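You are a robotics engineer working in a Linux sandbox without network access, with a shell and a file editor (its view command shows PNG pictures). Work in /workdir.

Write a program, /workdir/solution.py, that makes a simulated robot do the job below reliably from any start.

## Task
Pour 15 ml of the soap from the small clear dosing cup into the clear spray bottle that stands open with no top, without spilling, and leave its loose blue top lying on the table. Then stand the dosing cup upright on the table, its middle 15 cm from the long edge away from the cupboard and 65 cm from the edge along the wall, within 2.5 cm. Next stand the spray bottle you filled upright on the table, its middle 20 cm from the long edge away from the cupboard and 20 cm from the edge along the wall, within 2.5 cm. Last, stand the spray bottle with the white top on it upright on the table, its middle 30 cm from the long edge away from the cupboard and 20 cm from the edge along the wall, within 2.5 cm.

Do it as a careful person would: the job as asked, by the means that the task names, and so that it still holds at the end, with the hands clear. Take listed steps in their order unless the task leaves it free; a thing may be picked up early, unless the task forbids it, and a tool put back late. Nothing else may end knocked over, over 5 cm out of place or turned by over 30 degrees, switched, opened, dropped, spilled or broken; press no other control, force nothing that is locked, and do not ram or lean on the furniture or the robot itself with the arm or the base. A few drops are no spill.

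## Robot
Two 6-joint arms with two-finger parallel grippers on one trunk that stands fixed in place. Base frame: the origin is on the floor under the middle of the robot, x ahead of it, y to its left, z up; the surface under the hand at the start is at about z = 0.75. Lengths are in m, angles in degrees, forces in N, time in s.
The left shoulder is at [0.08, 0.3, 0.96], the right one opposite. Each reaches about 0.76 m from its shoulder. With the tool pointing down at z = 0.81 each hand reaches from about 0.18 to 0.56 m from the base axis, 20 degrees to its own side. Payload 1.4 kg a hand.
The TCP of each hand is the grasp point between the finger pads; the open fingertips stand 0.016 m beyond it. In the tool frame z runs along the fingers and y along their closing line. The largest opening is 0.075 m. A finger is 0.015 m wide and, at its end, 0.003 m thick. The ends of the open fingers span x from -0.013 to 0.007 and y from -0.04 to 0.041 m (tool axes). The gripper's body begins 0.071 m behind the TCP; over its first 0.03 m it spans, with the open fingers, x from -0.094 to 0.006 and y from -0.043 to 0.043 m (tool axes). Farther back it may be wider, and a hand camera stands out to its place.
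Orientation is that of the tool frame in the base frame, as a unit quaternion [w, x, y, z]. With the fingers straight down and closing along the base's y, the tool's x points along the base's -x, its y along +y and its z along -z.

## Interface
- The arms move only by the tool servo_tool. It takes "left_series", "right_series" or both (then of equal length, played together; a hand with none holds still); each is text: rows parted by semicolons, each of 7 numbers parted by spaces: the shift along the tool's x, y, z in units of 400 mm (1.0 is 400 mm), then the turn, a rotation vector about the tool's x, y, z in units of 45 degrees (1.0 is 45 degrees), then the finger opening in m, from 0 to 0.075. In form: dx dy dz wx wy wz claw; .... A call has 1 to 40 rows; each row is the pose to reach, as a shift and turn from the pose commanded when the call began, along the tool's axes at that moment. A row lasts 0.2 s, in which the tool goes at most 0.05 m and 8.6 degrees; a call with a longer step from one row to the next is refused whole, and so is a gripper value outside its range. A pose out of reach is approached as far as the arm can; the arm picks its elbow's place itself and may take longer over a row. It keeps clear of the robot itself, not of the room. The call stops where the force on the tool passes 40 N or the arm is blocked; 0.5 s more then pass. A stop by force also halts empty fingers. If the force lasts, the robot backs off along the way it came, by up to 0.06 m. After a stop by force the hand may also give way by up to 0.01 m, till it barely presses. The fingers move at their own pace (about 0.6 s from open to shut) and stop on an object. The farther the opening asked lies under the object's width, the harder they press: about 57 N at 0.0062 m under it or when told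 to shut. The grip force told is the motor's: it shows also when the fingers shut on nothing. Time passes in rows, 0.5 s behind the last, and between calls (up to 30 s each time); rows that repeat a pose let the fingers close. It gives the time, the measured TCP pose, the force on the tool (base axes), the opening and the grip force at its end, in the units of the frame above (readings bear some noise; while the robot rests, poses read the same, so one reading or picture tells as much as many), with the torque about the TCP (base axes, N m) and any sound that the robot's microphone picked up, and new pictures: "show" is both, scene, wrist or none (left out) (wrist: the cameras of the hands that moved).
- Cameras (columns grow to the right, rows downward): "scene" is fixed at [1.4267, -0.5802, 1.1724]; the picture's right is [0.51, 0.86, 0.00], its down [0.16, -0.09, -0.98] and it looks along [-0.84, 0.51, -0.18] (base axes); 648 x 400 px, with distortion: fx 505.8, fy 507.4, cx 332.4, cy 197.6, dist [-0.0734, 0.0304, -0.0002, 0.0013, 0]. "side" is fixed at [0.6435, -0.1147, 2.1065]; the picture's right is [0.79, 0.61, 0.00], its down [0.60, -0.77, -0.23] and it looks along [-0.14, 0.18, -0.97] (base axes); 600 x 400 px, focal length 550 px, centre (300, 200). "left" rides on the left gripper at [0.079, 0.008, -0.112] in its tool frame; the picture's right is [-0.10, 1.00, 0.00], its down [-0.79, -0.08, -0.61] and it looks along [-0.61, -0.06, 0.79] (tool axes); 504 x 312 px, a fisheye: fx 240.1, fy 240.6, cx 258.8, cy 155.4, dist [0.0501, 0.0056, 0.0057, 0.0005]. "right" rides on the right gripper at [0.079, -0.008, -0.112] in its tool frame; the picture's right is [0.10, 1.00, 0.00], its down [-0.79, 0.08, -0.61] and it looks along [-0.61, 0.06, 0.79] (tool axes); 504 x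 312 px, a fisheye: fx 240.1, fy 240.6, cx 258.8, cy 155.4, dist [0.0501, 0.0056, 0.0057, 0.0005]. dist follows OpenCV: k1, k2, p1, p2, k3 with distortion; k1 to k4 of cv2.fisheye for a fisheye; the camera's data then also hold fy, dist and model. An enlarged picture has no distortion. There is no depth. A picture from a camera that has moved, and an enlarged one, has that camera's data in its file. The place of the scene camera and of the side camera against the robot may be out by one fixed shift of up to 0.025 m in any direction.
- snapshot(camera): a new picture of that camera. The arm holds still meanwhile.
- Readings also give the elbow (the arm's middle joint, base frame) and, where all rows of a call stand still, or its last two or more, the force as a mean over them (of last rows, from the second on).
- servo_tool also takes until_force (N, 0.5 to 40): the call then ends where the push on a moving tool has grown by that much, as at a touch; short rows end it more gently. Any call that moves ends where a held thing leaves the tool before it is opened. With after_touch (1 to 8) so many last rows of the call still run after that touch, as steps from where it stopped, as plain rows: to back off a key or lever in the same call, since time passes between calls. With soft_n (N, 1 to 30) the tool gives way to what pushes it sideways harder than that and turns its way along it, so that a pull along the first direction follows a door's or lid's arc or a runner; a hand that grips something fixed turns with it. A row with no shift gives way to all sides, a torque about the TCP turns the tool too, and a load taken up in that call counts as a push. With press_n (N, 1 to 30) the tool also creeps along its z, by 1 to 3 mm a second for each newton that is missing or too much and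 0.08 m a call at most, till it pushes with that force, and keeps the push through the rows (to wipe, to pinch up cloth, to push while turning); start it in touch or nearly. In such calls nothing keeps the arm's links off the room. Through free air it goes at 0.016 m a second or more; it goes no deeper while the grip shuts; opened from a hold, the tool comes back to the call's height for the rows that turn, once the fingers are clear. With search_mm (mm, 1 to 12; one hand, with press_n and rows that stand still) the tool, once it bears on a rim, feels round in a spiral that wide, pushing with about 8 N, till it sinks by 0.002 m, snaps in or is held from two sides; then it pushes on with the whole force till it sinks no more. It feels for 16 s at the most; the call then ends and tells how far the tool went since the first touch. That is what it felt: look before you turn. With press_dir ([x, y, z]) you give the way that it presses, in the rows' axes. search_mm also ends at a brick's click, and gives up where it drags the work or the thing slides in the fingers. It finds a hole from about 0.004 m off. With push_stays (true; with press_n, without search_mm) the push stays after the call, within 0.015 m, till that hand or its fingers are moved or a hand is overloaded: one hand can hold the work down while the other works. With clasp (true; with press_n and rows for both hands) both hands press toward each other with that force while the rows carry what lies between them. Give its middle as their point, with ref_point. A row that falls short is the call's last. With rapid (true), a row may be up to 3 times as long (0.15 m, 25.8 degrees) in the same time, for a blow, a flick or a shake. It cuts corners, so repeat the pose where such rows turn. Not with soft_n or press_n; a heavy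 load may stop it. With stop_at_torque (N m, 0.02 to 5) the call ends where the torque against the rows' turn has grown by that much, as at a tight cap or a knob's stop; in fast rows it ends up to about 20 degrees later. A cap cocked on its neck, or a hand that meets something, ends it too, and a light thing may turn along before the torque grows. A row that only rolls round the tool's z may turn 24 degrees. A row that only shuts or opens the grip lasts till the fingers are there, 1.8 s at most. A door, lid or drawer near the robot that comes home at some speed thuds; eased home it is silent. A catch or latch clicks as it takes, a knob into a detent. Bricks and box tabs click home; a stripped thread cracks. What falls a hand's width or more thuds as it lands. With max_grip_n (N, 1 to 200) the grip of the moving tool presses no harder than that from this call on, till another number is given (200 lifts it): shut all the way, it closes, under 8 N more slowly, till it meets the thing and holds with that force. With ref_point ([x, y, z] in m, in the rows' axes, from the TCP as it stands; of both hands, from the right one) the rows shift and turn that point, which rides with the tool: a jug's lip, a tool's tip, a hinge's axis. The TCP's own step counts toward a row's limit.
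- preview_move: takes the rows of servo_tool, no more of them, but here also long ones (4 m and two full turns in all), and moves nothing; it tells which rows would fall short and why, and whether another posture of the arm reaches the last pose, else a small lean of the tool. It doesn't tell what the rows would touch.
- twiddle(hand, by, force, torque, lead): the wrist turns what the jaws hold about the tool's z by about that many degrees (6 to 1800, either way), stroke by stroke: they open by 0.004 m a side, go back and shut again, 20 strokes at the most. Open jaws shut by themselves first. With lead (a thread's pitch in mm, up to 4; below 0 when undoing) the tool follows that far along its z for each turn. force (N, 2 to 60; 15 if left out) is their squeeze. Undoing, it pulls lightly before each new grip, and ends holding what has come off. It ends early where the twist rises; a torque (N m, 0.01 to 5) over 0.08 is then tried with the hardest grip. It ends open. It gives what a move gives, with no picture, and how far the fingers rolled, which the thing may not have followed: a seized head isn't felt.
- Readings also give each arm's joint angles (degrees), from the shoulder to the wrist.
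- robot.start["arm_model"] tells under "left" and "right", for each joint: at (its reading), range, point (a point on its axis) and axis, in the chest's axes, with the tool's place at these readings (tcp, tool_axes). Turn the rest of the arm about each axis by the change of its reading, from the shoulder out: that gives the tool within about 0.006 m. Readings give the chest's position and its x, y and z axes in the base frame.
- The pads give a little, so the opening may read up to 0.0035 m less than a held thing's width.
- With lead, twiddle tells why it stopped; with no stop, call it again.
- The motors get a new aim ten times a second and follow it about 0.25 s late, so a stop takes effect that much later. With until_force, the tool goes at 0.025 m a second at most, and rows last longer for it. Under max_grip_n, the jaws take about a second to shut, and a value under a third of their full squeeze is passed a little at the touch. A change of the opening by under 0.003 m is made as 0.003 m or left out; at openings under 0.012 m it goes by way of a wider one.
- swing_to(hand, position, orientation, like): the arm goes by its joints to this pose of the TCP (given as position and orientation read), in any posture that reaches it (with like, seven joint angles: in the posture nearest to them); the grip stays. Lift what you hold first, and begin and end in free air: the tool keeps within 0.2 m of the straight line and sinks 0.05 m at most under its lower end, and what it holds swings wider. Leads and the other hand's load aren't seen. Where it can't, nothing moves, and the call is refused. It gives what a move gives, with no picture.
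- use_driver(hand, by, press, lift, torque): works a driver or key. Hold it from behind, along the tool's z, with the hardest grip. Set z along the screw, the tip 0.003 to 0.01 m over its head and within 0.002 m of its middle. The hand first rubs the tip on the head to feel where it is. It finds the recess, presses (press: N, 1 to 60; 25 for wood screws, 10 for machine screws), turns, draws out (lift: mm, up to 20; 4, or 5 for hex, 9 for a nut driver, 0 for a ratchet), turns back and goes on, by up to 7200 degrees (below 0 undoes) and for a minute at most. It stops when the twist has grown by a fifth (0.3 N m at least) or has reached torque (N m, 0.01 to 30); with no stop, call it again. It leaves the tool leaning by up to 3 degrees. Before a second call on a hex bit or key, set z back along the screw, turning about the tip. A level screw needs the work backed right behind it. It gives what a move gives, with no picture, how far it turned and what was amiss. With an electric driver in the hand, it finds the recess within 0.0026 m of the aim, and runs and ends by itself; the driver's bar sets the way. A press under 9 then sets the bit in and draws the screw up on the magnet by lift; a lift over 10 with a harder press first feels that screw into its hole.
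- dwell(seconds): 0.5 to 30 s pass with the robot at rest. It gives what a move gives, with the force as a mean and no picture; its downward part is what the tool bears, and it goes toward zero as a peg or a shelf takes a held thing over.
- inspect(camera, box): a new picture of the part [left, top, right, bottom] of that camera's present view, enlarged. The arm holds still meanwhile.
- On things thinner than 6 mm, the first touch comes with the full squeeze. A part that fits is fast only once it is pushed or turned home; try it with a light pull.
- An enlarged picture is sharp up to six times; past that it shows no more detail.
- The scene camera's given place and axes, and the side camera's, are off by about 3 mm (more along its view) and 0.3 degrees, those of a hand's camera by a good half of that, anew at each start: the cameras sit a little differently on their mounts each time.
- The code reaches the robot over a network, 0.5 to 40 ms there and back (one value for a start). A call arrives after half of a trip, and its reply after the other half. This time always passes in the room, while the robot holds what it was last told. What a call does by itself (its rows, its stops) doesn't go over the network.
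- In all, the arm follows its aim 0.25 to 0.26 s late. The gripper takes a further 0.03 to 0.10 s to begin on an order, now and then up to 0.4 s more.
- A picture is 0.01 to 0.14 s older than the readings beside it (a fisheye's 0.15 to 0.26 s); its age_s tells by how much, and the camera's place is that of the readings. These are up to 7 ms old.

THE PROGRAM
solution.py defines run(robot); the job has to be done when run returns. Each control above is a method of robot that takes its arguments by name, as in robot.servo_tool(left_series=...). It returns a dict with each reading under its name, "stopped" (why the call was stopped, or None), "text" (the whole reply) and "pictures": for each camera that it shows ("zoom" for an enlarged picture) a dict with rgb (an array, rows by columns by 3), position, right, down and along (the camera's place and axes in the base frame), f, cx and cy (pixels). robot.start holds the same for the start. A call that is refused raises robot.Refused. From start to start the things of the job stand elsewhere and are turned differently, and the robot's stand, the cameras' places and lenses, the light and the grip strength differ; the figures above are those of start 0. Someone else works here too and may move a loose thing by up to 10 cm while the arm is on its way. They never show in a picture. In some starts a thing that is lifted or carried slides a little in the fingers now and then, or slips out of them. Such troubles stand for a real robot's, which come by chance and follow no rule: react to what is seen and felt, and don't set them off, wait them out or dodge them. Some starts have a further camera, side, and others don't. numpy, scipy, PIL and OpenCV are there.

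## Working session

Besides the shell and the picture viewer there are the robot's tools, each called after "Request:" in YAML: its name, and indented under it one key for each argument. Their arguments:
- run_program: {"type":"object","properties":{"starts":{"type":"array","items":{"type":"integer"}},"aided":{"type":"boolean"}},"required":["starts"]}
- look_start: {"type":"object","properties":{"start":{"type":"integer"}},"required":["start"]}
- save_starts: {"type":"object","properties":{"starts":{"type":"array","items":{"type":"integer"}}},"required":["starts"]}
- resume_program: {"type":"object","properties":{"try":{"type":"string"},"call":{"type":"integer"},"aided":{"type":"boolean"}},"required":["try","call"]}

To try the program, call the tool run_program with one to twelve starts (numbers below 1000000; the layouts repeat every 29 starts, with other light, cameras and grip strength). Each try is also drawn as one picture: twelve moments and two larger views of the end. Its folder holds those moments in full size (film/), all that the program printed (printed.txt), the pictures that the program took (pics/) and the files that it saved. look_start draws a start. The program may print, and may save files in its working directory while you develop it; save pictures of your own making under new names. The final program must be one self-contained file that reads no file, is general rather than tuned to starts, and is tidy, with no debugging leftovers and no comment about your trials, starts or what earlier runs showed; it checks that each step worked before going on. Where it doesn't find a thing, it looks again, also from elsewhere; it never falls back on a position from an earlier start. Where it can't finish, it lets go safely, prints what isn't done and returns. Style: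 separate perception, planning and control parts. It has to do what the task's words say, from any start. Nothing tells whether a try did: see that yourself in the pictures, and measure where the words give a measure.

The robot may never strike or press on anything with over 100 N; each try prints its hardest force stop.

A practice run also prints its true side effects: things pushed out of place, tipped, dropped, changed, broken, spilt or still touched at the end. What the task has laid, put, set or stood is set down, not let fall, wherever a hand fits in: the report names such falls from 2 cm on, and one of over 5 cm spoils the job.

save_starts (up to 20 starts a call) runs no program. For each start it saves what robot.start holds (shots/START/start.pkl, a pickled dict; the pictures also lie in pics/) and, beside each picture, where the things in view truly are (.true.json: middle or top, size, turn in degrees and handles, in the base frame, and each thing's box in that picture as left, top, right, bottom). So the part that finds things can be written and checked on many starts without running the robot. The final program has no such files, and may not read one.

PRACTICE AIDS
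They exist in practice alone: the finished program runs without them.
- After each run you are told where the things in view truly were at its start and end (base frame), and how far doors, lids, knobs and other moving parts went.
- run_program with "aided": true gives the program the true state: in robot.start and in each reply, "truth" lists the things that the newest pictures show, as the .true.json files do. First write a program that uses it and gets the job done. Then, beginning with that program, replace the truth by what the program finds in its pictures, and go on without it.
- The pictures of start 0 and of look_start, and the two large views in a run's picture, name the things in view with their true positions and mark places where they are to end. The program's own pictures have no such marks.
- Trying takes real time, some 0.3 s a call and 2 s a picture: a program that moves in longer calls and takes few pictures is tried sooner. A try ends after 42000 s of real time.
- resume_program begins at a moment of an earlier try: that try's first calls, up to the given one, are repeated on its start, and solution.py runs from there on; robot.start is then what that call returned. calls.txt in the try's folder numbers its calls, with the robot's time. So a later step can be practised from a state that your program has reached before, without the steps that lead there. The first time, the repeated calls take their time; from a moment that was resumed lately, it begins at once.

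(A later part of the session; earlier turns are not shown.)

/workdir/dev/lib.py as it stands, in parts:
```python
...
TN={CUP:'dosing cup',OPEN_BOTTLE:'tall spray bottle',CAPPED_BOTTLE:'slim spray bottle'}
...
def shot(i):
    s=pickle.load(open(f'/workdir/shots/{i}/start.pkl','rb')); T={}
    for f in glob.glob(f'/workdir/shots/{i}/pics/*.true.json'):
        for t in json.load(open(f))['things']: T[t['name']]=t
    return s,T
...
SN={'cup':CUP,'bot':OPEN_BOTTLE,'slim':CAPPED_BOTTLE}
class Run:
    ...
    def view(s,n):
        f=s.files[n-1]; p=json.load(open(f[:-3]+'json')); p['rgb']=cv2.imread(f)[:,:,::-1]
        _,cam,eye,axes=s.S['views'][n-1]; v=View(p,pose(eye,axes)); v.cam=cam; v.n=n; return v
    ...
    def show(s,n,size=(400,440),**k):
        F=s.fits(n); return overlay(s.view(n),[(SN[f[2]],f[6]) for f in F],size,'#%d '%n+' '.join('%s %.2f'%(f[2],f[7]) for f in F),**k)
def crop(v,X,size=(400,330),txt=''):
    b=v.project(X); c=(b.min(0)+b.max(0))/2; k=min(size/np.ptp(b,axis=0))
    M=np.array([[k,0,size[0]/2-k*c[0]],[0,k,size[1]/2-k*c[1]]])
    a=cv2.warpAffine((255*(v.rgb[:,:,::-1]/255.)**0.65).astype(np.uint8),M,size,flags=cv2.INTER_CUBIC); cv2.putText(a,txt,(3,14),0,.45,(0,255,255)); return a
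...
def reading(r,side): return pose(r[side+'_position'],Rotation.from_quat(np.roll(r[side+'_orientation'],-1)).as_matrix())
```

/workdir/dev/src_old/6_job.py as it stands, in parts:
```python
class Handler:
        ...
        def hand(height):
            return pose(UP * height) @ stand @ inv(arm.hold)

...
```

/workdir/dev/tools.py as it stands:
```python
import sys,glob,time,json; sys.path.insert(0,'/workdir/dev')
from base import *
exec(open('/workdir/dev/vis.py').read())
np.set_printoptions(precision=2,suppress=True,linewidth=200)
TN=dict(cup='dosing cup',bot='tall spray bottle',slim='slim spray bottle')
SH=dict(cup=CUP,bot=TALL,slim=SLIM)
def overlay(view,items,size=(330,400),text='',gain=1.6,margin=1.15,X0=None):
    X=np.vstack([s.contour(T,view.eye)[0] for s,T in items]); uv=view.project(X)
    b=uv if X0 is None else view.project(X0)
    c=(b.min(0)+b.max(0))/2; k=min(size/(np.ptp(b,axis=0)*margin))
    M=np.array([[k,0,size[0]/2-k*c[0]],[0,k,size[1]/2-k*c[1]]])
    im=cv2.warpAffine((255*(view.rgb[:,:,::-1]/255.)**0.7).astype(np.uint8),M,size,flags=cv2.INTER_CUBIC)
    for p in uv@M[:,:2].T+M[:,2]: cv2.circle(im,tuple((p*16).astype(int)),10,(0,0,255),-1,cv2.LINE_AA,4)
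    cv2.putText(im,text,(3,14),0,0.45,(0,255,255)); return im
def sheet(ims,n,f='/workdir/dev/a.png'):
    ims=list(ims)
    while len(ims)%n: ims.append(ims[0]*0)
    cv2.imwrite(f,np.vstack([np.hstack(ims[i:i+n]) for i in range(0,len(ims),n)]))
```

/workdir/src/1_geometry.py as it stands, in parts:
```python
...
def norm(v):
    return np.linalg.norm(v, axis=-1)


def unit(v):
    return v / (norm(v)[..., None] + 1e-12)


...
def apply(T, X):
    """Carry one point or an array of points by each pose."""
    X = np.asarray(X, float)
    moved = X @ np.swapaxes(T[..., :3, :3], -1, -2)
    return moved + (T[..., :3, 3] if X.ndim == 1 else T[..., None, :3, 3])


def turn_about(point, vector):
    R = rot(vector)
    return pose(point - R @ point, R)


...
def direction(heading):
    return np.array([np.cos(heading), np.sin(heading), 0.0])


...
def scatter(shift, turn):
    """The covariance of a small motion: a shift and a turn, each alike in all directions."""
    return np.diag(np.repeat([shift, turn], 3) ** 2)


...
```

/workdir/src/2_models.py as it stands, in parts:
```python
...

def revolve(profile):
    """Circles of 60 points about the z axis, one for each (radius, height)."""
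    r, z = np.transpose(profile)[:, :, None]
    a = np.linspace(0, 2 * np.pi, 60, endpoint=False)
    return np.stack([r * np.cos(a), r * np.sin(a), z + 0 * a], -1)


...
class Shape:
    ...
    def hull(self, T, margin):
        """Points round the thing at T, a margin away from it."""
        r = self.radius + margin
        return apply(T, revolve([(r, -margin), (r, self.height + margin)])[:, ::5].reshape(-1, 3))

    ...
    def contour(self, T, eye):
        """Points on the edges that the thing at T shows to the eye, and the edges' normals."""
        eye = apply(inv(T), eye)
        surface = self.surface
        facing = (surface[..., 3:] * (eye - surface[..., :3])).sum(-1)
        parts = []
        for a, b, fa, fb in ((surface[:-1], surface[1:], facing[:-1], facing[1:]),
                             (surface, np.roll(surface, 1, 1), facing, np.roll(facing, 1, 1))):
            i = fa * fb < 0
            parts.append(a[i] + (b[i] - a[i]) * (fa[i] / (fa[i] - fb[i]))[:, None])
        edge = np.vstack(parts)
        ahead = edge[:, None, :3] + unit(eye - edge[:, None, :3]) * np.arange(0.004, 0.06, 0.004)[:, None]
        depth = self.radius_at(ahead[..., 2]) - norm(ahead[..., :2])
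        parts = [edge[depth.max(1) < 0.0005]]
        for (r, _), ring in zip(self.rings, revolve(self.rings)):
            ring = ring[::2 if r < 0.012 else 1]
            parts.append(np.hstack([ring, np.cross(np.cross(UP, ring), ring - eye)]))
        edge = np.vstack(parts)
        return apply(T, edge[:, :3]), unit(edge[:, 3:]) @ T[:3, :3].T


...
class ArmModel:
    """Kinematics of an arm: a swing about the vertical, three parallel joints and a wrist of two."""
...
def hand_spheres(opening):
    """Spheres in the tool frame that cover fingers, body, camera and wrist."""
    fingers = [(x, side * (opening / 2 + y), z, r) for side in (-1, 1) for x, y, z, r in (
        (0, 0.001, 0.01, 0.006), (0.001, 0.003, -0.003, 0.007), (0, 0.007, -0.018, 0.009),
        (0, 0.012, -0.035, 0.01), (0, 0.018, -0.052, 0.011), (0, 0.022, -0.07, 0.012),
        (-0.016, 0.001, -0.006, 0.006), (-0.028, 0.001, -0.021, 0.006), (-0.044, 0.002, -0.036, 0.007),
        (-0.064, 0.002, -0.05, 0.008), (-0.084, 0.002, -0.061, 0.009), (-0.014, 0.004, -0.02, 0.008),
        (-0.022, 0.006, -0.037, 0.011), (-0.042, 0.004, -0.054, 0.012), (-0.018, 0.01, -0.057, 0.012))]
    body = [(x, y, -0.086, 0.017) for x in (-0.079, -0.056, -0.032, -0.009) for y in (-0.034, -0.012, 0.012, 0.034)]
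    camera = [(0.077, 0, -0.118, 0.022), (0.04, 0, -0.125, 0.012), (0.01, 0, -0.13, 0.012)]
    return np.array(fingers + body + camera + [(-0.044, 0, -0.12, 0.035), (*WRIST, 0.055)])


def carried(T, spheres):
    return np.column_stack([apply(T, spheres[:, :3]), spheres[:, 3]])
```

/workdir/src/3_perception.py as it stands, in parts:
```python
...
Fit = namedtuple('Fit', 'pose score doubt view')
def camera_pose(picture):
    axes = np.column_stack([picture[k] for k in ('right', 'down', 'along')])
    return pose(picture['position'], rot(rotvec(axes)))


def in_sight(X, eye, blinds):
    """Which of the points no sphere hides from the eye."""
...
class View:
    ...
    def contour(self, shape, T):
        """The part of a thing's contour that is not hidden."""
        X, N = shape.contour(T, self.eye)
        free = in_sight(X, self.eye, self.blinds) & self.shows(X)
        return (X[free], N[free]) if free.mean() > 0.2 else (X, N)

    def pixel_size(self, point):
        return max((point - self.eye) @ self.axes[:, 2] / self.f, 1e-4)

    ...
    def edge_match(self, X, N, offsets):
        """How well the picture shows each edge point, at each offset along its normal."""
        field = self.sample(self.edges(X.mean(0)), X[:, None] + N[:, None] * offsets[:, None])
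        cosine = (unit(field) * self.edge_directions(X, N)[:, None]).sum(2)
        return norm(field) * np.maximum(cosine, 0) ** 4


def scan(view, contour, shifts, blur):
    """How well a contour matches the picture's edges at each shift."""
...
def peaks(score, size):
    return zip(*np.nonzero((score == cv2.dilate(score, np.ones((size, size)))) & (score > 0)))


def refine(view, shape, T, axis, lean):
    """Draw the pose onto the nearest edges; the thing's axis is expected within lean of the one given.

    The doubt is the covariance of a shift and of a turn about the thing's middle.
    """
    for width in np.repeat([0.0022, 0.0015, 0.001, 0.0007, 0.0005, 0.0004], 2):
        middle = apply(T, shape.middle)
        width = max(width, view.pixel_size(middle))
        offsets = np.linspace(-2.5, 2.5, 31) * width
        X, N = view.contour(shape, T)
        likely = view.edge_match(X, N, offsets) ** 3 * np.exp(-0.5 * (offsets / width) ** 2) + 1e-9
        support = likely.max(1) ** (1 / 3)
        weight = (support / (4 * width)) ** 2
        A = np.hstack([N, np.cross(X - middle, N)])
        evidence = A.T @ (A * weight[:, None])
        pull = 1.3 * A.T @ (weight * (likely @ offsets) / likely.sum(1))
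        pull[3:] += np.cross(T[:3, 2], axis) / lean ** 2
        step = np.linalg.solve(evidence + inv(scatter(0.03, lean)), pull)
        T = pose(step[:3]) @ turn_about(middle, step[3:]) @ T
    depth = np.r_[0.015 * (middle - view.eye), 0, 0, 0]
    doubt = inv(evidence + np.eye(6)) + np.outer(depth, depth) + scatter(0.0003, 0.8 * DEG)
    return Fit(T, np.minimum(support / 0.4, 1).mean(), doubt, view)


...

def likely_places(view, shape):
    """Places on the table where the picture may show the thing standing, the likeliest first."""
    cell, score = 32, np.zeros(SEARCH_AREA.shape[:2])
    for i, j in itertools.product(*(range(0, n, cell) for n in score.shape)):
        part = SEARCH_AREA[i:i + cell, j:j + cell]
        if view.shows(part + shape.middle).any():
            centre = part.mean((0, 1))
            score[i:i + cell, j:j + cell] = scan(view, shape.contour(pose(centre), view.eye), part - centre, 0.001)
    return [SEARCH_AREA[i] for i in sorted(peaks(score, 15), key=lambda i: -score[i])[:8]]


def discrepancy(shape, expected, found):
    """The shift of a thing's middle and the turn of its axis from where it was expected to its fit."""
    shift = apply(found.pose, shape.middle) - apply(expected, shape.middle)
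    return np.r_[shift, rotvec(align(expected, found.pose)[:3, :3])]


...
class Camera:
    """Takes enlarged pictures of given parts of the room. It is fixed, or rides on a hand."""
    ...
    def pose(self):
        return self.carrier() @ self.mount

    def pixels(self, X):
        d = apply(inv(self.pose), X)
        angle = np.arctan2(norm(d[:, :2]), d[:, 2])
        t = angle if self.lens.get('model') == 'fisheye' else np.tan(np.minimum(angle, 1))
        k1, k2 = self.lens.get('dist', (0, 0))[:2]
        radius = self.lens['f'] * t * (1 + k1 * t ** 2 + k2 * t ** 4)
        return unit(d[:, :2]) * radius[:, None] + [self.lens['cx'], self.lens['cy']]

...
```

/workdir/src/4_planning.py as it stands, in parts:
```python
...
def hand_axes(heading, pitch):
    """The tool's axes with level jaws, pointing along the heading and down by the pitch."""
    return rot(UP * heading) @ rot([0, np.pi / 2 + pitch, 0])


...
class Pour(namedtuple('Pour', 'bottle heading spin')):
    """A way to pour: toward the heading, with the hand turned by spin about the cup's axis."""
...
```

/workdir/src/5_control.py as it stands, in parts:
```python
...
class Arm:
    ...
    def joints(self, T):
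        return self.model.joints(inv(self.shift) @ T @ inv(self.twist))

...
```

```bash
cd /workdir && for s in 20 9 16; do echo == $s; grep -A26 -m1 "TAKE cup" runs/013_start$s/trace.txt | grep -v "scene bot\|scene slim\|side  \|update" | cut -c1-150 | head -18; done; python3 - <<'E'
import sys; sys.path.insert(0,'dev')
from lib import *
s,T=shot(0); m=ArmModel(s,'right'); print(m.low/DEG,m.high/DEG,m.points)
E
```

```text
== 20
   8.5 TAKE cup
  34.3   move right 20 to [ 599. -132.  920.] miss [-2.5 -0.3 -1.3] q [17. 46. 59. 41. 91.  1.] F [-6. -3. -2.] w 75.0
  34.3    #28 scene cup  1.00 vis 1.00 [ 0.1 -0.3  0.2] [-0. -0.  0.]
  34.3    #33 right cup  0.95 vis 1.00 [ 10.8  -6.7 -17.5] [-1.5  2.2  0. ]
  34.3   learn True [-12.4   3.   13.8] shift [-16.  -1.  12.] twist [-1.  -1.5 -0.1]
  38.7   move right 13 to [ 637. -121.  823.] miss [-0.8 -1.3 -0.5] q [17. 56. 73.  3. 92.  1.] F [-1. -1.  2.] w 75.0
  38.7    #34 right cup  0.92 vis 1.00 [10.2  0.5 -2.6] [-1.6  2.3  0. ]
  38.7   learn True [-9.8 -0.9  0.5] shift [-29.  -5.   9.] twist [-1.5 -3.4  0.5]
  41.3   move right 9 to [ 685. -107.  781.] miss [-1.7  1.2  0.9] q [17. 81. 32. 21. 92.  0.] F [-9. -1.  2.] w 75.0
  41.3    #35 right cup  0.93 vis 1.00 [-10.9   8.5  11.9] [-0.   0.1  0. ]
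  41.3   learn True [ 10.   -8.8 -11.8] shift [-19. -14.  -2.] twist [-1.9 -3.4 -0.4]
  42.5   move right 2 to [ 685. -107.  781.] miss [-0.6 -1.9 -6. ] q [18. 77. 37. 19. 94.  2.] F [15.  4. -3.] w 75.0
  43.2   move right 1 to [ 685. -107.  781.] miss [ 0.4 -1.1 -5. ] q [18. 77. 37. 19. 93.  2.] F [10.  2. -2.] w 75.0
  44.0   move right 1 to [ 685. -107.  781.] miss [-1.  -2.2 -5.8] q [18. 77. 37. 20. 93.  2.] F [-3. -1. -1.] w 75.0
  44.7   move right 1 to [ 685. -107.  781.] miss [ 0.3 -1.1 -4.6] q [18. 77. 37. 19. 94.  2.] F [ 8.  4. -2.] w 75.0
  47.8    #36 right cup  1.00 vis 0.63 [ 2.4 -0.1 -1.8] [-0.5  0.2 -0. ]
  50.1   move right 6 to [ 686. -108.  807.] miss [ 0.7 -1.7 -1.6] q [18. 76. 34. 25. 94.  2.] F [15.  5. -3.] w 44.6
  50.1    #37 right cup  0.98 vis 0.66 [-1.7 -0.7  0.5] [ 1.2 -3.5  0. ]
== 9
  67.3 TAKE cup
  73.4   move right 21 to [ 608. -135.  920.] miss [-0.7  1.2  0.1] q [17. 41. 65. 35. 91.  4.] F [-4. -1. -0.] w 75.0
  73.4    #50 scene cup  1.00 vis 1.00 [-1.4 -0.4 -1.1] [-0. -0.  0.]
  73.4    #55 right cup  0.99 vis 1.00 [ 3.  -2.3 -2.2] [-0.3  0.2  0. ]
  73.4   learn True [-2.6  1.2  1.6] shift [ 17.   6. -10.] twist [-0.3  4.  -3.6]
  78.3   move right 12 to [ 650. -123.  827.] miss [-0.3 -1.3 -1.2] q [17. 50. 76.  5. 91.  4.] F [4. 1. 1.] w 75.0
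  78.3    #56 right cup  0.99 vis 1.00 [-0.5 -3.9  0.5] [ 0.1 -0.7  0. ]
  78.3   learn True [ 0.6  3.6 -0. ] shift [18.  9. -9.] twist [-0.5  4.4 -3.6]
  80.7   move right 8 to [ 695. -110.  781.] miss [1.3 0.2 1.6] q [16. 66. 56.  8. 91.  4.] F [-8. -2.  2.] w 75.0
  80.7    #57 right cup  0.91 vis 1.00 [2.9 1.5 3.8] [-0.4  1.3  0. ]
  80.7   learn True [-2.3 -1.2 -3.8] shift [ 14.   7. -14.] twist [-0.9  3.5 -3.9]
  81.8   move right 1 to [ 695. -110.  781.] miss [0.1 0.7 1.1] q [17. 67. 53. 11. 91.  4.] F [-8. -2.  1.] w 75.0
  85.2    #58 right cup  0.92 vis 0.72 [3.8 0.8 1.5] [-0.9  1.9  0. ]
  87.2   move right 6 to [ 695. -109.  812.] miss [-1.9 -1.  -5.8] q [17. 65. 51. 17. 92.  4.] F [ 4.  1. -2.] w 45.5
  88.1   move right 2 to [ 695. -109.  812.] miss [ 0.2 -0.7 -2.5] q [17. 65. 51. 16. 92.  4.] F [ 8.  2. -2.] w 45.5
  88.1    #59 right cup  0.93 vis 0.71 [-0.4 -0.2  0.1] [-0.1  0.1  0. ]
  88.1    #60 scene cup  1.00 vis 0.64 [-9.8 -5.4 -7.5] [ 0.5 -1.2 -0. ]
  88.1   learn True [ 0.7 -1.6 -0.2] shift [ 14.   6. -15.] twist [-0.5  3.2 -3.7] vs truth [13.2 13.5  3. ] tilt 1.9/0
== 16
   8.5 TAKE cup
  34.3   move right 18 to [ 587. -191.  920.] miss [-0.5  0.6 -0.8] q [11. 39. 71. 36. 87. -4.] F [-7. -1. -2.] w 75.0
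  34.3    #28 scene cup  1.00 vis 1.00 [-0.2  0.1 -0.1] [-0. -0.  0.]
  34.3    #33 right cup  0.99 vis 1.00 [-15.8  10.8  -8.7] [-0.7  2.4  0. ]
  34.3   learn True [ 9.5 -9.3  5.2] shift [ 3. -9.  3.] twist [ 1.2 -2.3  1.2]
  38.7   move right 12 to [ 625. -180.  823.] miss [-1.1  1.3 -1.5] q [12. 46. 89. -3. 86. -4.] F [-1. -0.  1.] w 75.0
  38.7    #34 right cup  0.96 vis 1.00 [ 1.1  1.3 -0.5] [-0.4  0.2  0. ]
  38.7   learn True [-0.9 -1.2  0.3] shift [  2. -10.   3.] twist [ 1.2 -2.5  1.5]
  41.0   move right 8 to [ 673. -166.  781.] miss [-1.4  0.7  0.7] q [13. 61. 70.  1. 87. -4.] F [-12.  -3.   3.] w 75.0
  41.0    #35 right cup  0.91 vis 1.00 [-0.3 -0.4  1.1] [ 0.5 -1.8  0. ]
  41.0   learn True [ 0.3  0.4 -1. ] shift [ 4. -9.  3.] twist [ 1.3 -1.6  1.6]
  42.0   move right 1 to [ 673. -166.  781.] miss [-0.6  0.2 -1.3] q [13. 61. 72. -1. 86. -4.] F [ 4.  1. -1.] w 75.0
  45.6    #36 right cup  0.99 vis 0.66 [2.2 1.7 0.8] [-0.5  0.7  0. ]
  47.5   move right 6 to [ 673. -165.  810.] miss [-1.7  0.6 -6.2] q [13. 58. 71.  4. 86. -4.] F [-2. -0. -2.] w 45.3
  48.4   move right 2 to [ 673. -165.  810.] miss [-2.1  0.5 -4.7] q [13. 58. 71.  3. 86. -4.] F [ 4.  1. -3.] w 45.3
  49.3   move right 2 to [ 673. -165.  810.] miss [-2.  -0.3 -4.6] q [13. 58. 71.  4. 86. -4.] F [ 1. -1. -3.] w 45.3
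  50.1   move right 1 to [ 673. -165.  810.] miss [-1.9  0.  -4.3] q [13. 58. 71.  4. 86. -4.] F [ 3.  1. -2.] w 45.3
  50.1    #37 right cup  1.00 vis 0.65 [-1.3 -0.7 -0.1] [ 0.3 -0.1 -0. ]
[-148.  -88.    2.  -88.    2. -118.] [173. 118. 175.  88. 178. 118.] [[ 0.06 -0.3   0.92]
 [ 0.08 -0.3   0.96]
 [ 0.2  -0.3   1.2 ]
 [ 0.44 -0.3   1.12]
 [ 0.48 -0.3   1.05]
 [ 0.44 -0.3   1.02]]
```

```bash
cd /workdir && cp -r src dev/src_013 && python3 - <<'E'
import re
p='src/3_perception.py'; s=open(p).read()
a=s.index('def refine('); b=s.index('def likely_places')
s=s[:a]+'''def refine(view, shape, T, reach, lean):
    """Draw the pose onto the edges within reach; the thing's axis is expected to turn by no more than lean.

    The score is the share of the edges that show. The doubt is the covariance of a shift and of a turn
    about the thing's middle.
    """
    axis = T[:3, 2]
    for width in np.geomspace(reach, 0.0004, 12):
        middle = apply(T, shape.middle)
        width = max(width, view.pixel_size(middle))
        offsets = np.linspace(-2.5, 2.5, 31) * width
        X, N = view.contour(shape, T)
        likely = view.edge_match(X, N, offsets) ** 3 * np.exp(-0.5 * (offsets / width) ** 2) + 1e-9
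        support = likely.max(1) ** (1 / 3)
        weight = (support / (4 * width)) ** 2
        A = np.hstack([N, np.cross(X - middle, N)])
        evidence = A.T @ (A * weight[:, None])
        pull = 1.3 * A.T @ (weight * (likely @ offsets) / likely.sum(1))
        pull[3:] += np.cross(T[:3, 2], axis) / lean ** 2
        step = np.linalg.solve(evidence + inv(scatter(0.03, lean)), pull)
        T = pose(step[:3]) @ turn_about(middle, step[3:]) @ T
    depth = np.r_[0.015 * (middle - view.eye), 0, 0, 0]
    doubt = inv(evidence + np.eye(6)) + np.outer(depth, depth) + scatter(0.0003, 0.8 * DEG)
    return Fit(T, np.minimum(support / 0.4, 1).mean(), doubt, view)


def fit(view, shape, expected, reach, lean):
    """The thing's best pose within reach of the expected one."""
    middle = apply(expected, shape.middle)
    ray, layer = unit(middle - view.eye), 0.05 * norm(middle - view.eye)
    across = unit(np.cross(ray, view.axes[:, 1]))
    span = np.arange(-reach, reach + 1e-6, 0.0015)
    shifts = span[:, None, None] * across + span[:, None] * np.cross(ray, across)
    layers = round(reach / layer)
    starts = []
    for roll in (-1.5 * lean, 0, 1.5 * lean) if lean > DEG else (0,):
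        for depth in np.arange(-layers, layers + 1) * layer:
            T = pose(ray * depth) @ turn_about(middle, ray * roll) @ expected
            score = scan(view, view.contour(shape, T), shifts, 0.0008)
            starts += [(score[i], pose(shifts[i]) @ T) for i in peaks(score, 5)]
    starts.sort(key=lambda start: -start[0])
    poses = [expected] + [T for _, T in starts[:6]]
    return max((refine(view, shape, T, 0.0025, lean) for T in poses), key=lambda f: f.score)


'''+s[b:]
open(p,'w').write(s)
E
cd dev && cat > t_st.py <<'E'
from lib import *
def held(r,nm):
    sh=SN[nm]; return [f for f in r.S['fits'] if f[1] in('right','left') and f[2]==nm and f[4]==0.02 and norm(apply(f[3],UP*sh.grip_height)-f[8])<.15]
def vw(r,f):
    v=r.view(f[0]); v.eye,v.axes,v.blinds=f[8],f[9],f[10]; return v
if __name__=='__main__':
  for d in sys.argv[1:]:
    r=Run(d); print(d)
    for nm in ('cup','bot','slim'):
        sh=SN[nm]; out=[]; ref=None; last=-99
        for f in held(r,nm)[:14]:
            v=vw(r,f); C=pose(v.eye,v.axes)
            if f[0]-last>7:
                F=refine(v,sh,f[3],.0025,1*DEG); ref=inv(C)@F.pose; out.append('|%.2f'%F.score)
            else:
                F=refine(v,sh,C@ref,.0007,1*DEG); e=discrepancy(sh,C@ref,F); out.append('%.2f(%.0f)'%(F.score,e@inv(F.doubt)@e))
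            last=f[0]
        if out: print('  ',nm,' '.join(out))
E
python3 t_st.py '013*t0' '013*t5' '013*t9' '013*t15' '013*t16' '013*t20' '012*t16' '012*t9' '012*t21' '012*t0'
```

```text
013*t0
   cup |0.99 0.99(0) 0.66(6) 0.94(0) 0.91(0) 0.88(0) 0.85(0) 0.90(0) 0.84(0) 0.80(2) |0.69 0.66(0) 0.71(3) 0.86(2)
   bot |0.76 0.71(0) 0.71(0)
013*t5
   cup |0.96 0.97(0) 0.74(6) 0.92(0) 0.90(0) 0.87(0) 0.84(0) 0.89(0) 0.88(0) 0.88(0) 0.89(0) 0.90(0) 0.90(0) 0.89(0)
   bot |0.71 0.67(0) 0.64(1) |0.67 0.65(2) 0.58(1) |0.65 0.65(0) 0.60(0)
   slim |0.79 0.82(1) 0.82(2)
013*t9
   cup |0.90 0.90(0) 0.76(5) 0.87(0) 0.89(1) 0.89(1) 0.90(1) 0.88(0) 0.92(1) 0.91(0) 0.92(0) 0.93(0) 0.91(0) |0.87
   bot |0.77 0.75(0) 0.75(0)
013*t15
   cup |0.80 0.81(0) 0.77(1) 0.95(0) 0.92(0) 0.90(0) 0.85(0) 0.90(0) 0.90(0) 0.86(0) 0.89(0) 0.89(0) 0.78(0)
   bot |0.63 0.60(2) 0.63(1)
   slim |0.77 0.77(1) 0.77(2)
013*t16
   cup |1.00 1.00(1) 0.73(9) 0.93(1) 0.92(1) 0.85(1) 0.86(1) 0.89(1) 0.86(1) 0.91(1) 0.92(1) 0.96(1) 0.95(1) 0.95(1)
   bot |0.64 0.67(0) 0.61(1)
   slim |0.82 0.80(1) 0.84(1)
013*t20
   cup |1.00 0.96(2) 0.49(9) 0.69(22) 0.73(24) 0.65(19) 0.67(20) 0.71(22) 0.70(18) 0.33(0) 0.32(0) 0.12(2)
012*t16
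012*t9
012*t21
012*t0
```

```bash
cd /workdir/dev && cat > t_st2.py <<'E'
from t_st import *
from multiprocessing import Pool
def mount(side):
    s,_=shot(0); return inv(reading(s,side))@camera_pose(s['pictures'][side])
M={k:mount(k) for k in('left','right')}
def slid(view,shape,expected,hand):
    span=np.arange(-.018,.0181,.0015); shifts=span[:,None,None]*expected[:3,2]+span[::2,None]*np.cross(hand[:3,1],expected[:3,2])
    starts=[]
    for a in np.arange(-18,19,3)*DEG:
        T=turn_about(hand[:3,3],hand[:3,1]*a)@expected
        score=scan(view,view.contour(shape,T),shifts,.0006); i=np.unravel_index(score.argmax(),score.shape)
        starts.append((score[i],pose(shifts[i])@T))
    starts.sort(key=lambda s:-s[0])
    return max((refine(view,shape,T,.001,1*DEG) for _,T in starts[:5]),key=lambda f:f.score)
def one(d):
    r=Run(d); rng=np.random.default_rng(0); L=[d]
    for nm in ('cup','bot','slim'):
        sh=SN[nm]; out=[]; ref=None; last=-99
        for f in held(r,nm)[:14]:
            v=vw(r,f); C=pose(v.eye,v.axes); hand=C@inv(M[f[1]])
            if f[0]-last>7:
                F=refine(v,sh,f[3],.0025,1*DEG); ref=inv(C)@F.pose; out.append('|')
            else:
                F=refine(v,sh,C@ref,.0007,1*DEG); k=rng.uniform(-1,1,3)
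                E=pose(hand[:3,0]*k[0]*.008+hand[:3,2]*k[1]*.008)@turn_about(hand[:3,3],hand[:3,1]*k[2]*10*DEG)@C@ref
                t=time.process_time(); G=slid(v,sh,E,hand); t=time.process_time()-t
                e=discrepancy(sh,C@ref,G); ax=(C@ref)[:3,2]
                out.append('%+.0f(%.0f,%.0f,%.0f)'%((G.score-F.score)*100,e[:3]@ax*1e3,e[:3]@np.cross(hand[:3,1],ax)*1e3,e[3:]@hand[:3,1]/DEG))
            last=f[0]
        if out: L.append('   '+nm+' '+' '.join(out)+' t%.1f'%t)
    return '\n'.join(L)
if __name__=='__main__':
    print('\n'.join(Pool(4).map(one,sys.argv[1:])))
E
nproc; python3 t_st2.py '013*t0' '013*t5' '013*t9' '013*t15' '013*t16' '013*t20'
```

```text
2
013*t0
   cup | -0(-0,-0,0) +0(-1,3,-1) -0(-0,0,1) +5(1,-2,-2) +4(1,-2,-4) +8(1,-2,-3) +3(1,-2,-3) +8(1,-2,-3) +0(0,2,1) | +4(-1,0,-15) +1(0,-3,-4) +6(1,-3,-3) t0.1
   bot | +0(-1,-1,-3) -0(-0,1,-1) t0.3
013*t5
   cup | -0(-0,-0,0) +6(-0,3,-7) -0(-0,-0,1) +6(1,-2,-4) +5(1,-2,-2) +10(1,-2,-3) +5(1,-2,-3) +6(1,-2,-3) +6(1,-2,-2) +3(1,-2,-3) +3(1,-2,-2) +5(1,-2,-2) +6(1,-2,-3) t0.1
   bot | +8(-4,-0,-10) +2(-5,-1,-12) | +3(-3,7,5) +2(14,-6,-10) | +1(1,-1,3) +4(-2,6,5) t0.2
   slim | +0(0,1,-0) -2(1,2,1) t0.1
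013*t9
   cup | +1(1,-1,3) +6(-3,6,5) +1(-0,0,-2) -0(-0,0,-1) +1(-3,5,5) +3(-3,5,6) +3(-3,4,5) +1(-3,4,5) +2(-3,4,4) +1(-3,4,6) +0(-0,0,-1) +1(-0,-0,-1) | t0.1
   bot | +2(1,0,2) +1(1,1,2) t0.2
013*t15
   cup | +5(1,-2,-3) +4(1,-2,-4) +0(1,-2,-3) +3(1,-2,-4) +5(1,-2,-2) +9(1,-2,-3) +6(1,-1,-3) +5(1,-2,-3) +7(1,-2,-3) +5(1,-2,-3) +6(1,-1,-4) +2(1,-1,-4) t0.1
   bot | +7(0,2,3) +5(4,16,-10) t0.2
   slim | +1(-0,1,-2) +0(0,1,-1) t0.2
013*t16
   cup | +0(-0,-1,0) -6(-0,2,-10) -0(-0,-1,0) -0(-0,-1,-1) +4(1,-4,-4) +4(1,-3,-5) +3(1,-4,-4) +7(1,-4,-4) +2(1,-4,-3) +0(-0,-1,-0) -1(-0,-1,-1) -0(-0,-1,-1) +0(-0,-2,-0) t0.1
   bot | +4(4,15,-10) +4(3,13,-12) t0.2
   slim | +2(0,1,-1) -1(-1,0,-3) t0.1
013*t20
   cup | +2(0,-2,-4) +17(1,10,-10) +25(4,-1,-5) +21(4,0,-7) +26(4,0,-7) +25(4,-1,-5) +24(4,-0,-7) +21(4,-2,-6) +57(2,8,-5) +60(4,2,-12) +54(12,8,-10) t0.1
```

```bash
cd /workdir/dev && python3 - <<'E'
from t_st import *
ims=[]
for d,nm,k in (('013*t16','bot',1),('013*t5','bot',1),('013*t16','slim',1)):
    r=Run(d); f=held(r,nm)[k]; v=vw(r,f); X=SN[nm].hull(f[6],.003)
    ims.append(crop(v,X,(260,520),d)); ims.append(overlay(v,[(SN[nm],f[6])],(260,520),'%.2f'%f[7]))
sheet(ims,6)
E
sed -n '/^def overlay/,$p' tools.py
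```

```text
def overlay(view,items,size=(330,400),text='',gain=1.6,margin=1.15,X0=None):
    X=np.vstack([s.contour(T,view.eye)[0] for s,T in items]); uv=view.project(X)
    b=uv if X0 is None else view.project(X0)
    c=(b.min(0)+b.max(0))/2; k=min(size/(np.ptp(b,axis=0)*margin))
    M=np.array([[k,0,size[0]/2-k*c[0]],[0,k,size[1]/2-k*c[1]]])
    im=cv2.warpAffine((255*(view.rgb[:,:,::-1]/255.)**0.7).astype(np.uint8),M,size,flags=cv2.INTER_CUBIC)
    for p in uv@M[:,:2].T+M[:,2]: cv2.circle(im,tuple((p*16).astype(int)),10,(0,0,255),-1,cv2.LINE_AA,4)
    cv2.putText(im,text,(3,14),0,0.45,(0,255,255)); return im
def sheet(ims,n,f='/workdir/dev/a.png'):
    ims=list(ims)
    while len(ims)%n: ims.append(ims[0]*0)
    cv2.imwrite(f,np.vstack([np.hstack(ims[i:i+n]) for i in range(0,len(ims),n)]))
```

View /workdir/dev/a.png

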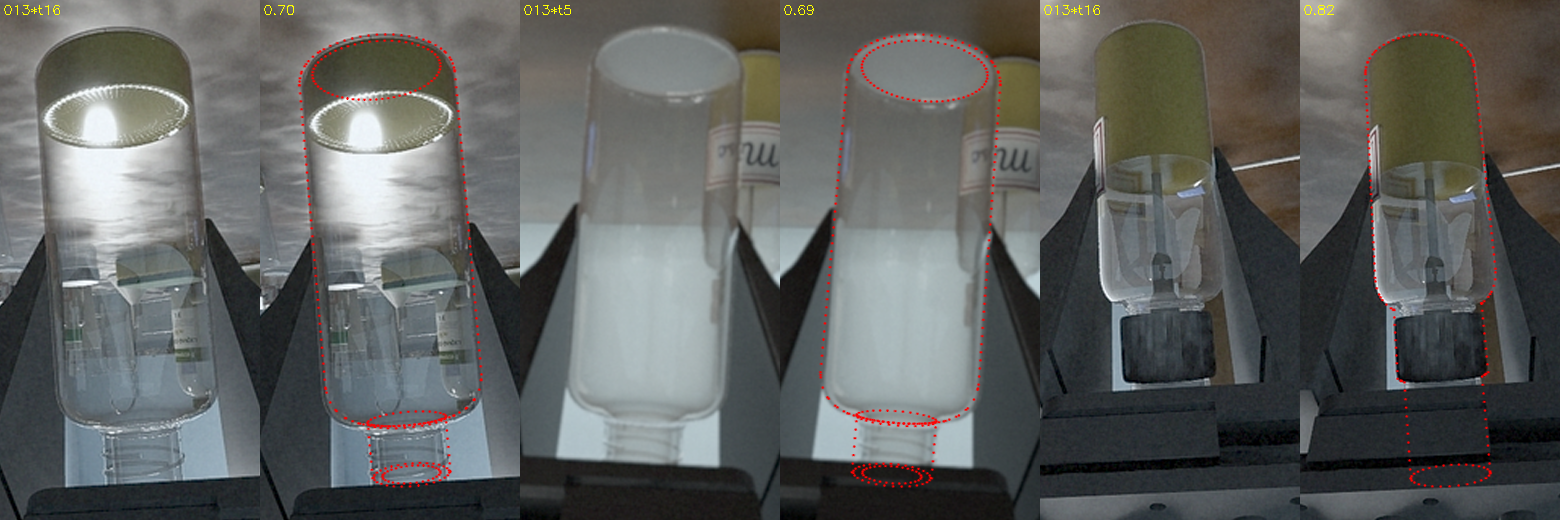

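```bash
cd /workdir && python3 - <<'E'
p='src/2_models.py'; s=open(p).read()
s=s.replace("""    camera = [(0.077""","""    body += [(0.001, y, -0.076, 0.009) for y in np.linspace(-0.032, 0.032, 9)]
    camera = [(0.077""")
s=s.replace("""        parts = [edge[depth.max(1) < 0.0005]]
""","""        outer = edge[depth.max(1) < 0.0005]
        parts = [outer, np.hstack([outer[:, :3] - self.wall * unit(outer[:, 3:]), outer[:, 3:]])][:1 + INNER]
""")
s=s.replace("def revolve","import os; INNER=int(os.environ.get('INNER',1))\ndef revolve")
open(p,'w').write(s)
E
cd dev && python3 - <<'E'
s=open('t_st.py').read()
s=s.replace("v.eye,v.axes,v.blinds=f[8],f[9],f[10]; return v","""v.eye,v.axes,v.blinds=f[8],f[9],f[10]
    if f[1] in MO: v.blinds=np.vstack([v.blinds,carried(pose(v.eye,v.axes)@inv(MO[f[1]]),hand_spheres(.075)[30:])])
    return v
MO={k:inv(reading(s,k))@camera_pose(s['pictures'][k]) for s in [shot(0)[0]] for k in('left','right')}""")
open('t_st.py','w').write(s)
E
cat > t_dep.py <<'E'
from t_st import *
out={}
for d in ('013*t0','013*t5','013*t9','013*t15','013*t16','015*t44','015*t73','015*t102'):
    r=Run(d); cnt={}
    for f in r.S['fits']:
        if f[1]=='scene' and f[5]<DEG and f[7]>.6 and f[4]>=.006 and abs(f[3][2,3]-.75)<1e-5:
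            cnt[f[2]]=cnt.get(f[2],0)+1
            if cnt[f[2]]%(4 if f[2]=='bot' else 2)!=1 or cnt[f[2]]>30: continue
            F=fit(vw(r,f),SN[f[2]],f[3],.006,f[5]); out.setdefault(f[2],[]).append((F.pose[2,3]*1e3-750,F.score))
for k,v in out.items(): v=np.array(v); print(k,len(v),'z',np.round(np.percentile(v[:,0],[0,10,50,90,100]),1),'score',np.percentile(v[:,1],[0,10,50,100]))
E
for i in 0 1; do echo INNER $i; INNER=$i python3 t_dep.py; INNER=$i python3 t_st2.py '013*t0' '013*t5' '013*t9' '013*t15' '013*t16' '013*t20' | cut -c1-150; done
```

```text
INNER 0
cup 46 z [-3.9 -1.6 -0.1  0.8  5.6] score [0.76 0.8  0.99 1.  ]
bot 36 z [-3.4 -0.8  0.2  1.8  3.4] score [0.66 0.67 0.77 0.92]
slim 30 z [-1.6 -0.8  0.5  3.1  3.7] score [0.77 0.78 0.85 0.89]
013*t0
   cup | -0(-0,-0,0) +0(-1,3,-1) -0(-0,0,1) +5(1,-2,-2) +4(1,-2,-4) +8(1,-2,-3) +3(1,-2,-3) +8(1,-2,-3) +0(0,2,1) | +4(-1,0,-15) +1(0,-3,-4) +6(1,-3,-
   bot | +0(-1,-1,-3) -0(-0,1,-1) t0.2
013*t5
   cup | -0(-0,-0,0) +6(-0,3,-7) -0(-0,-0,1) +6(1,-2,-4) +5(1,-2,-2) +10(1,-2,-3) +5(1,-2,-3) +6(1,-2,-3) +6(1,-2,-2) +3(1,-2,-3) +3(1,-2,-2) +5(1,-2,
   bot | +8(-4,-0,-10) +2(-5,-1,-12) | +9(11,-1,-10) +12(11,2,-6) | +1(1,-1,3) +13(11,-1,-10) t0.2
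   slim | +3(4,-1,3) -1(3,-2,1) t0.1
013*t9
   cup | +1(1,-1,3) +6(-3,6,5) +1(-0,0,-2) -0(-0,0,-1) +1(-3,5,5) +3(-3,5,6) +3(-3,4,5) +1(-3,4,5) +2(-3,4,4) +1(-3,4,6) +0(-0,0,-1) +1(-0,-0,-1) | t0
   bot | +2(1,0,2) +1(1,1,2) t0.2
013*t15
   cup | +5(1,-2,-3) +4(1,-2,-4) +0(1,-2,-3) +3(1,-2,-4) +5(1,-2,-2) +9(1,-2,-3) +6(1,-1,-3) +5(1,-2,-3) +7(1,-2,-3) +5(1,-2,-3) +6(1,-1,-4) +2(1,-1,-
   bot | +7(0,2,3) +5(4,16,-10) t0.2
   slim | +6(3,-6,-5) +1(3,-4,-1) t0.2
013*t16
   cup | +0(-0,-1,0) -6(-0,2,-10) -0(-0,-1,0) -0(-0,-1,-1) +4(1,-4,-4) +4(1,-3,-5) +3(1,-4,-4) +7(1,-4,-4) +2(1,-4,-3) +0(-0,-1,-0) -1(-0,-1,-1) -0(-0
   bot | +4(4,15,-10) +4(3,13,-12) t0.2
   slim | +5(-1,-0,-4) +2(-0,-1,-3) t0.1
013*t20
   cup | +2(0,-2,-4) +17(1,10,-10) +25(4,-1,-5) +21(4,0,-7) +26(4,0,-7) +25(4,-1,-5) +24(4,-0,-7) +21(4,-2,-6) +57(2,8,-5) +60(4,2,-12) +54(12,8,-10) 
INNER 1
cup 46 z [-0.8  1.2  2.7  3.9  8. ] score [0.81 0.83 0.99 1.  ]
bot 36 z [0.7 2.6 3.6 6.2 7. ] score [0.71 0.74 0.82 0.92]
slim 30 z [2.9 3.1 4.4 6.8 7.2] score [0.78 0.78 0.84 0.88]
013*t0
   cup | +0(-0,-0,0) +10(-4,12,-10) +0(-0,0,1) +5(1,-1,-4) +4(1,-2,-2) +6(1,-2,-3) +2(1,-2,-3) +6(1,-2,-3) +0(1,2,-5) | +9(0,-2,-15) +1(0,-2,-4) +4(1,
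   bot | +0(-0,-0,-1) +0(-0,0,-1) t0.3
013*t5
   cup | +1(-0,0,2) +6(-0,3,2) -0(-0,0,1) +3(1,-1,-4) +1(1,-2,-2) +6(1,-2,-3) +2(1,-2,-3) +2(1,-2,-3) +3(1,-2,-2) +0(1,-2,-3) +2(1,-1,-4) +3(1,-2,-3) 
   bot | +0(-0,0,-1) -1(-0,-3,-5) | +0(0,1,-0) +8(14,-4,-6) | +3(-1,1,-3) +3(12,1,-7) t0.3
   slim | +0(0,1,-0) -1(1,2,1) t0.2
013*t9
   cup | +0(-0,0,-1) +1(-0,0,-1) +1(-0,1,-2) +0(-0,0,-1) +1(-3,5,5) +1(-3,5,6) +2(-3,5,3) +1(-0,1,-2) +1(-0,0,-2) -0(-0,0,-1) +0(-0,0,-1) +0(-3,4,5) |
   bot | +2(-1,-2,-4) +1(-0,-0,-1) t0.3
013*t15
   cup | +2(1,-1,-3) +0(1,-2,-4) +1(1,-2,-3) +2(1,-2,-4) +2(1,-1,-4) +6(1,-2,-3) +4(1,-2,-3) +3(1,-2,-3) +4(1,-2,-3) +3(1,-2,-3) +4(1,-2,-4) +2(1,-1,-
   bot | +3(0,3,3) +1(-0,3,3) t0.3
   slim | +0(0,-0,-2) +2(0,-2,-4) t0.3
013*t16
   cup | -0(-0,-0,-0) -0(-0,3,-10) +0(-0,-0,0) +1(1,-3,-4) +4(1,-3,-4) +2(1,-3,-3) +3(1,-3,-4) +5(1,-3,-4) +2(1,-2,-5) +1(1,-3,-4) -0(1,-2,-4) +0(-0,-
   bot | +3(0,2,5) +1(-1,1,-2) t0.3
   slim | +3(0,-2,-4) +4(0,-2,-3) t0.2
013*t20
   cup | +1(0,-1,-4) +16(1,10,-10) +19(4,0,-5) +14(3,0,-4) +18(3,1,-7) +13(3,1,-8) +14(4,0,-7) +15(4,-1,-6) +60(2,7,-5) +60(2,7,-3) +61(15,0,-16) t0.2
```

```bash
cd /workdir/dev && python3 - <<'E'
from lib import *
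S=[shot(i) for i in range(29)]
for sh in SHAPES:
    P=np.array([T[TN[sh]]['centre'][:2] for s,T in S]); print(sh.name,P.min(0),P.max(0))
C=np.array([np.array(T['table top']['top'])+[-0.47,0.625,0] for s,T in S]); print('corner',C.min(0),C.max(0))
s=S[0][0]
class R: start=s
for rad,sw,hd,pt,z in ((.30,12,30,40,.97),(.26,12,30,40,.96),(.26,12,30,45,.96),(.25,15,35,42,.95),(.25,15,30,38,.94)):
    out=[]
    for side in('left','right'):
        m=ArmModel(s,side); H=pose(np.r_[m.points[0,:2],z]+rad*direction(m.inward*sw*DEG),hand_axes(m.inward*hd*DEG,pt*DEG))
        cur=[reading(s,side)]; cam=Camera(R,side,lambda:cur[0]); cur[0]=H; eye=cam.pose[:3,3]; B=carried(H,hand_spheres(.075))
        def vis(sh,T):
            X=sh.contour(T,eye)[0]; p=cam.pixels(X); return (in_sight(X,eye,B)&((p>3)&(p<cam.size-3)).all(1)).mean()
        row=[]
        for f in (lambda T,c:(CUP,pose([*T[TN[CUP]]['centre'][:2],.75])),lambda T,c:(OPEN_BOTTLE,pose([*T[TN[OPEN_BOTTLE]]['centre'][:2],.75])),lambda T,c:(CUP,Pour(pose([*T[TN[OPEN_BOTTLE]]['centre'][:2],.75]),125*DEG,0).cup(65*DEG,.006)),*[lambda T,c,sh=sh:(sh,pose(c+[GOALS[sh][0],-GOALS[sh][1],0.01])) for sh in SHAPES]):
            v=[vis(*f(T,c)) for (s_,T),c in zip(S,C)]; row.append('%.2f/%.2f'%(min(v),np.mean(v)))
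        print(rad,sw,hd,pt,z,side,np.round(m.joints(H)/DEG),*row)
E
```

```text
dosing cup [ 0.37 -0.27] [0.71 0.  ]
open spray bottle [ 0.39 -0.1 ] [0.65 0.13]
spray bottle with the white top [0.5  0.12] [0.65 0.17]
corner [0.23 0.45 0.75] [0.38 0.5  0.75]
0.3 12 30 40 0.97 left [  4. -26. 138.  21.  70. -18.] 1.00/1.00 0.66/0.98 0.94/1.00 1.00/1.00 0.44/0.63 0.83/0.98
0.3 12 30 40 0.97 right [  4. -26. 138.  21.  70. -18.] 0.08/0.93 0.63/0.99 0.91/0.99 0.00/0.36 1.00/1.00 1.00/1.00
0.26 12 30 40 0.96 left [  2. -36. 145.  25.  69. -19.] 1.00/1.00 1.00/1.00 0.89/0.99 1.00/1.00 0.61/0.84 1.00/1.00
0.26 12 30 40 0.96 right [  2. -36. 145.  25.  69. -19.] 0.53/0.98 0.91/1.00 0.78/0.99 0.21/0.75 1.00/1.00 0.90/0.99
0.26 12 30 45 0.96 left [  3. -32. 140.  30.  72. -19.] 1.00/1.00 1.00/1.00 0.47/0.93 1.00/1.00 0.74/0.96 1.00/1.00
0.26 12 30 45 0.96 right [  3. -32. 140.  30.  72. -19.] 0.78/0.99 0.99/1.00 0.60/0.91 0.49/0.90 1.00/1.00 0.45/0.92
0.25 15 35 42 0.95 left [  4. -37. 146.  27.  67. -22.] 1.00/1.00 1.00/1.00 0.59/0.96 1.00/1.00 0.68/0.94 1.00/1.00
0.25 15 35 42 0.95 right [  4. -37. 146.  27.  67. -22.] 0.67/0.99 1.00/1.00 0.63/0.93 0.49/0.87 0.80/0.99 0.55/0.79
0.25 15 30 38 0.94 left [  5. -41. 153.  20.  70. -16.] 1.00/1.00 1.00/1.00 0.81/0.98 1.00/1.00 0.68/0.94 1.00/1.00
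0.25 15 30 38 0.94 right [  5. -41. 153.  20.  70. -16.] 0.68/0.99 1.00/1.00 0.70/0.96 0.46/0.84 1.00/1.00 0.78/0.98
```

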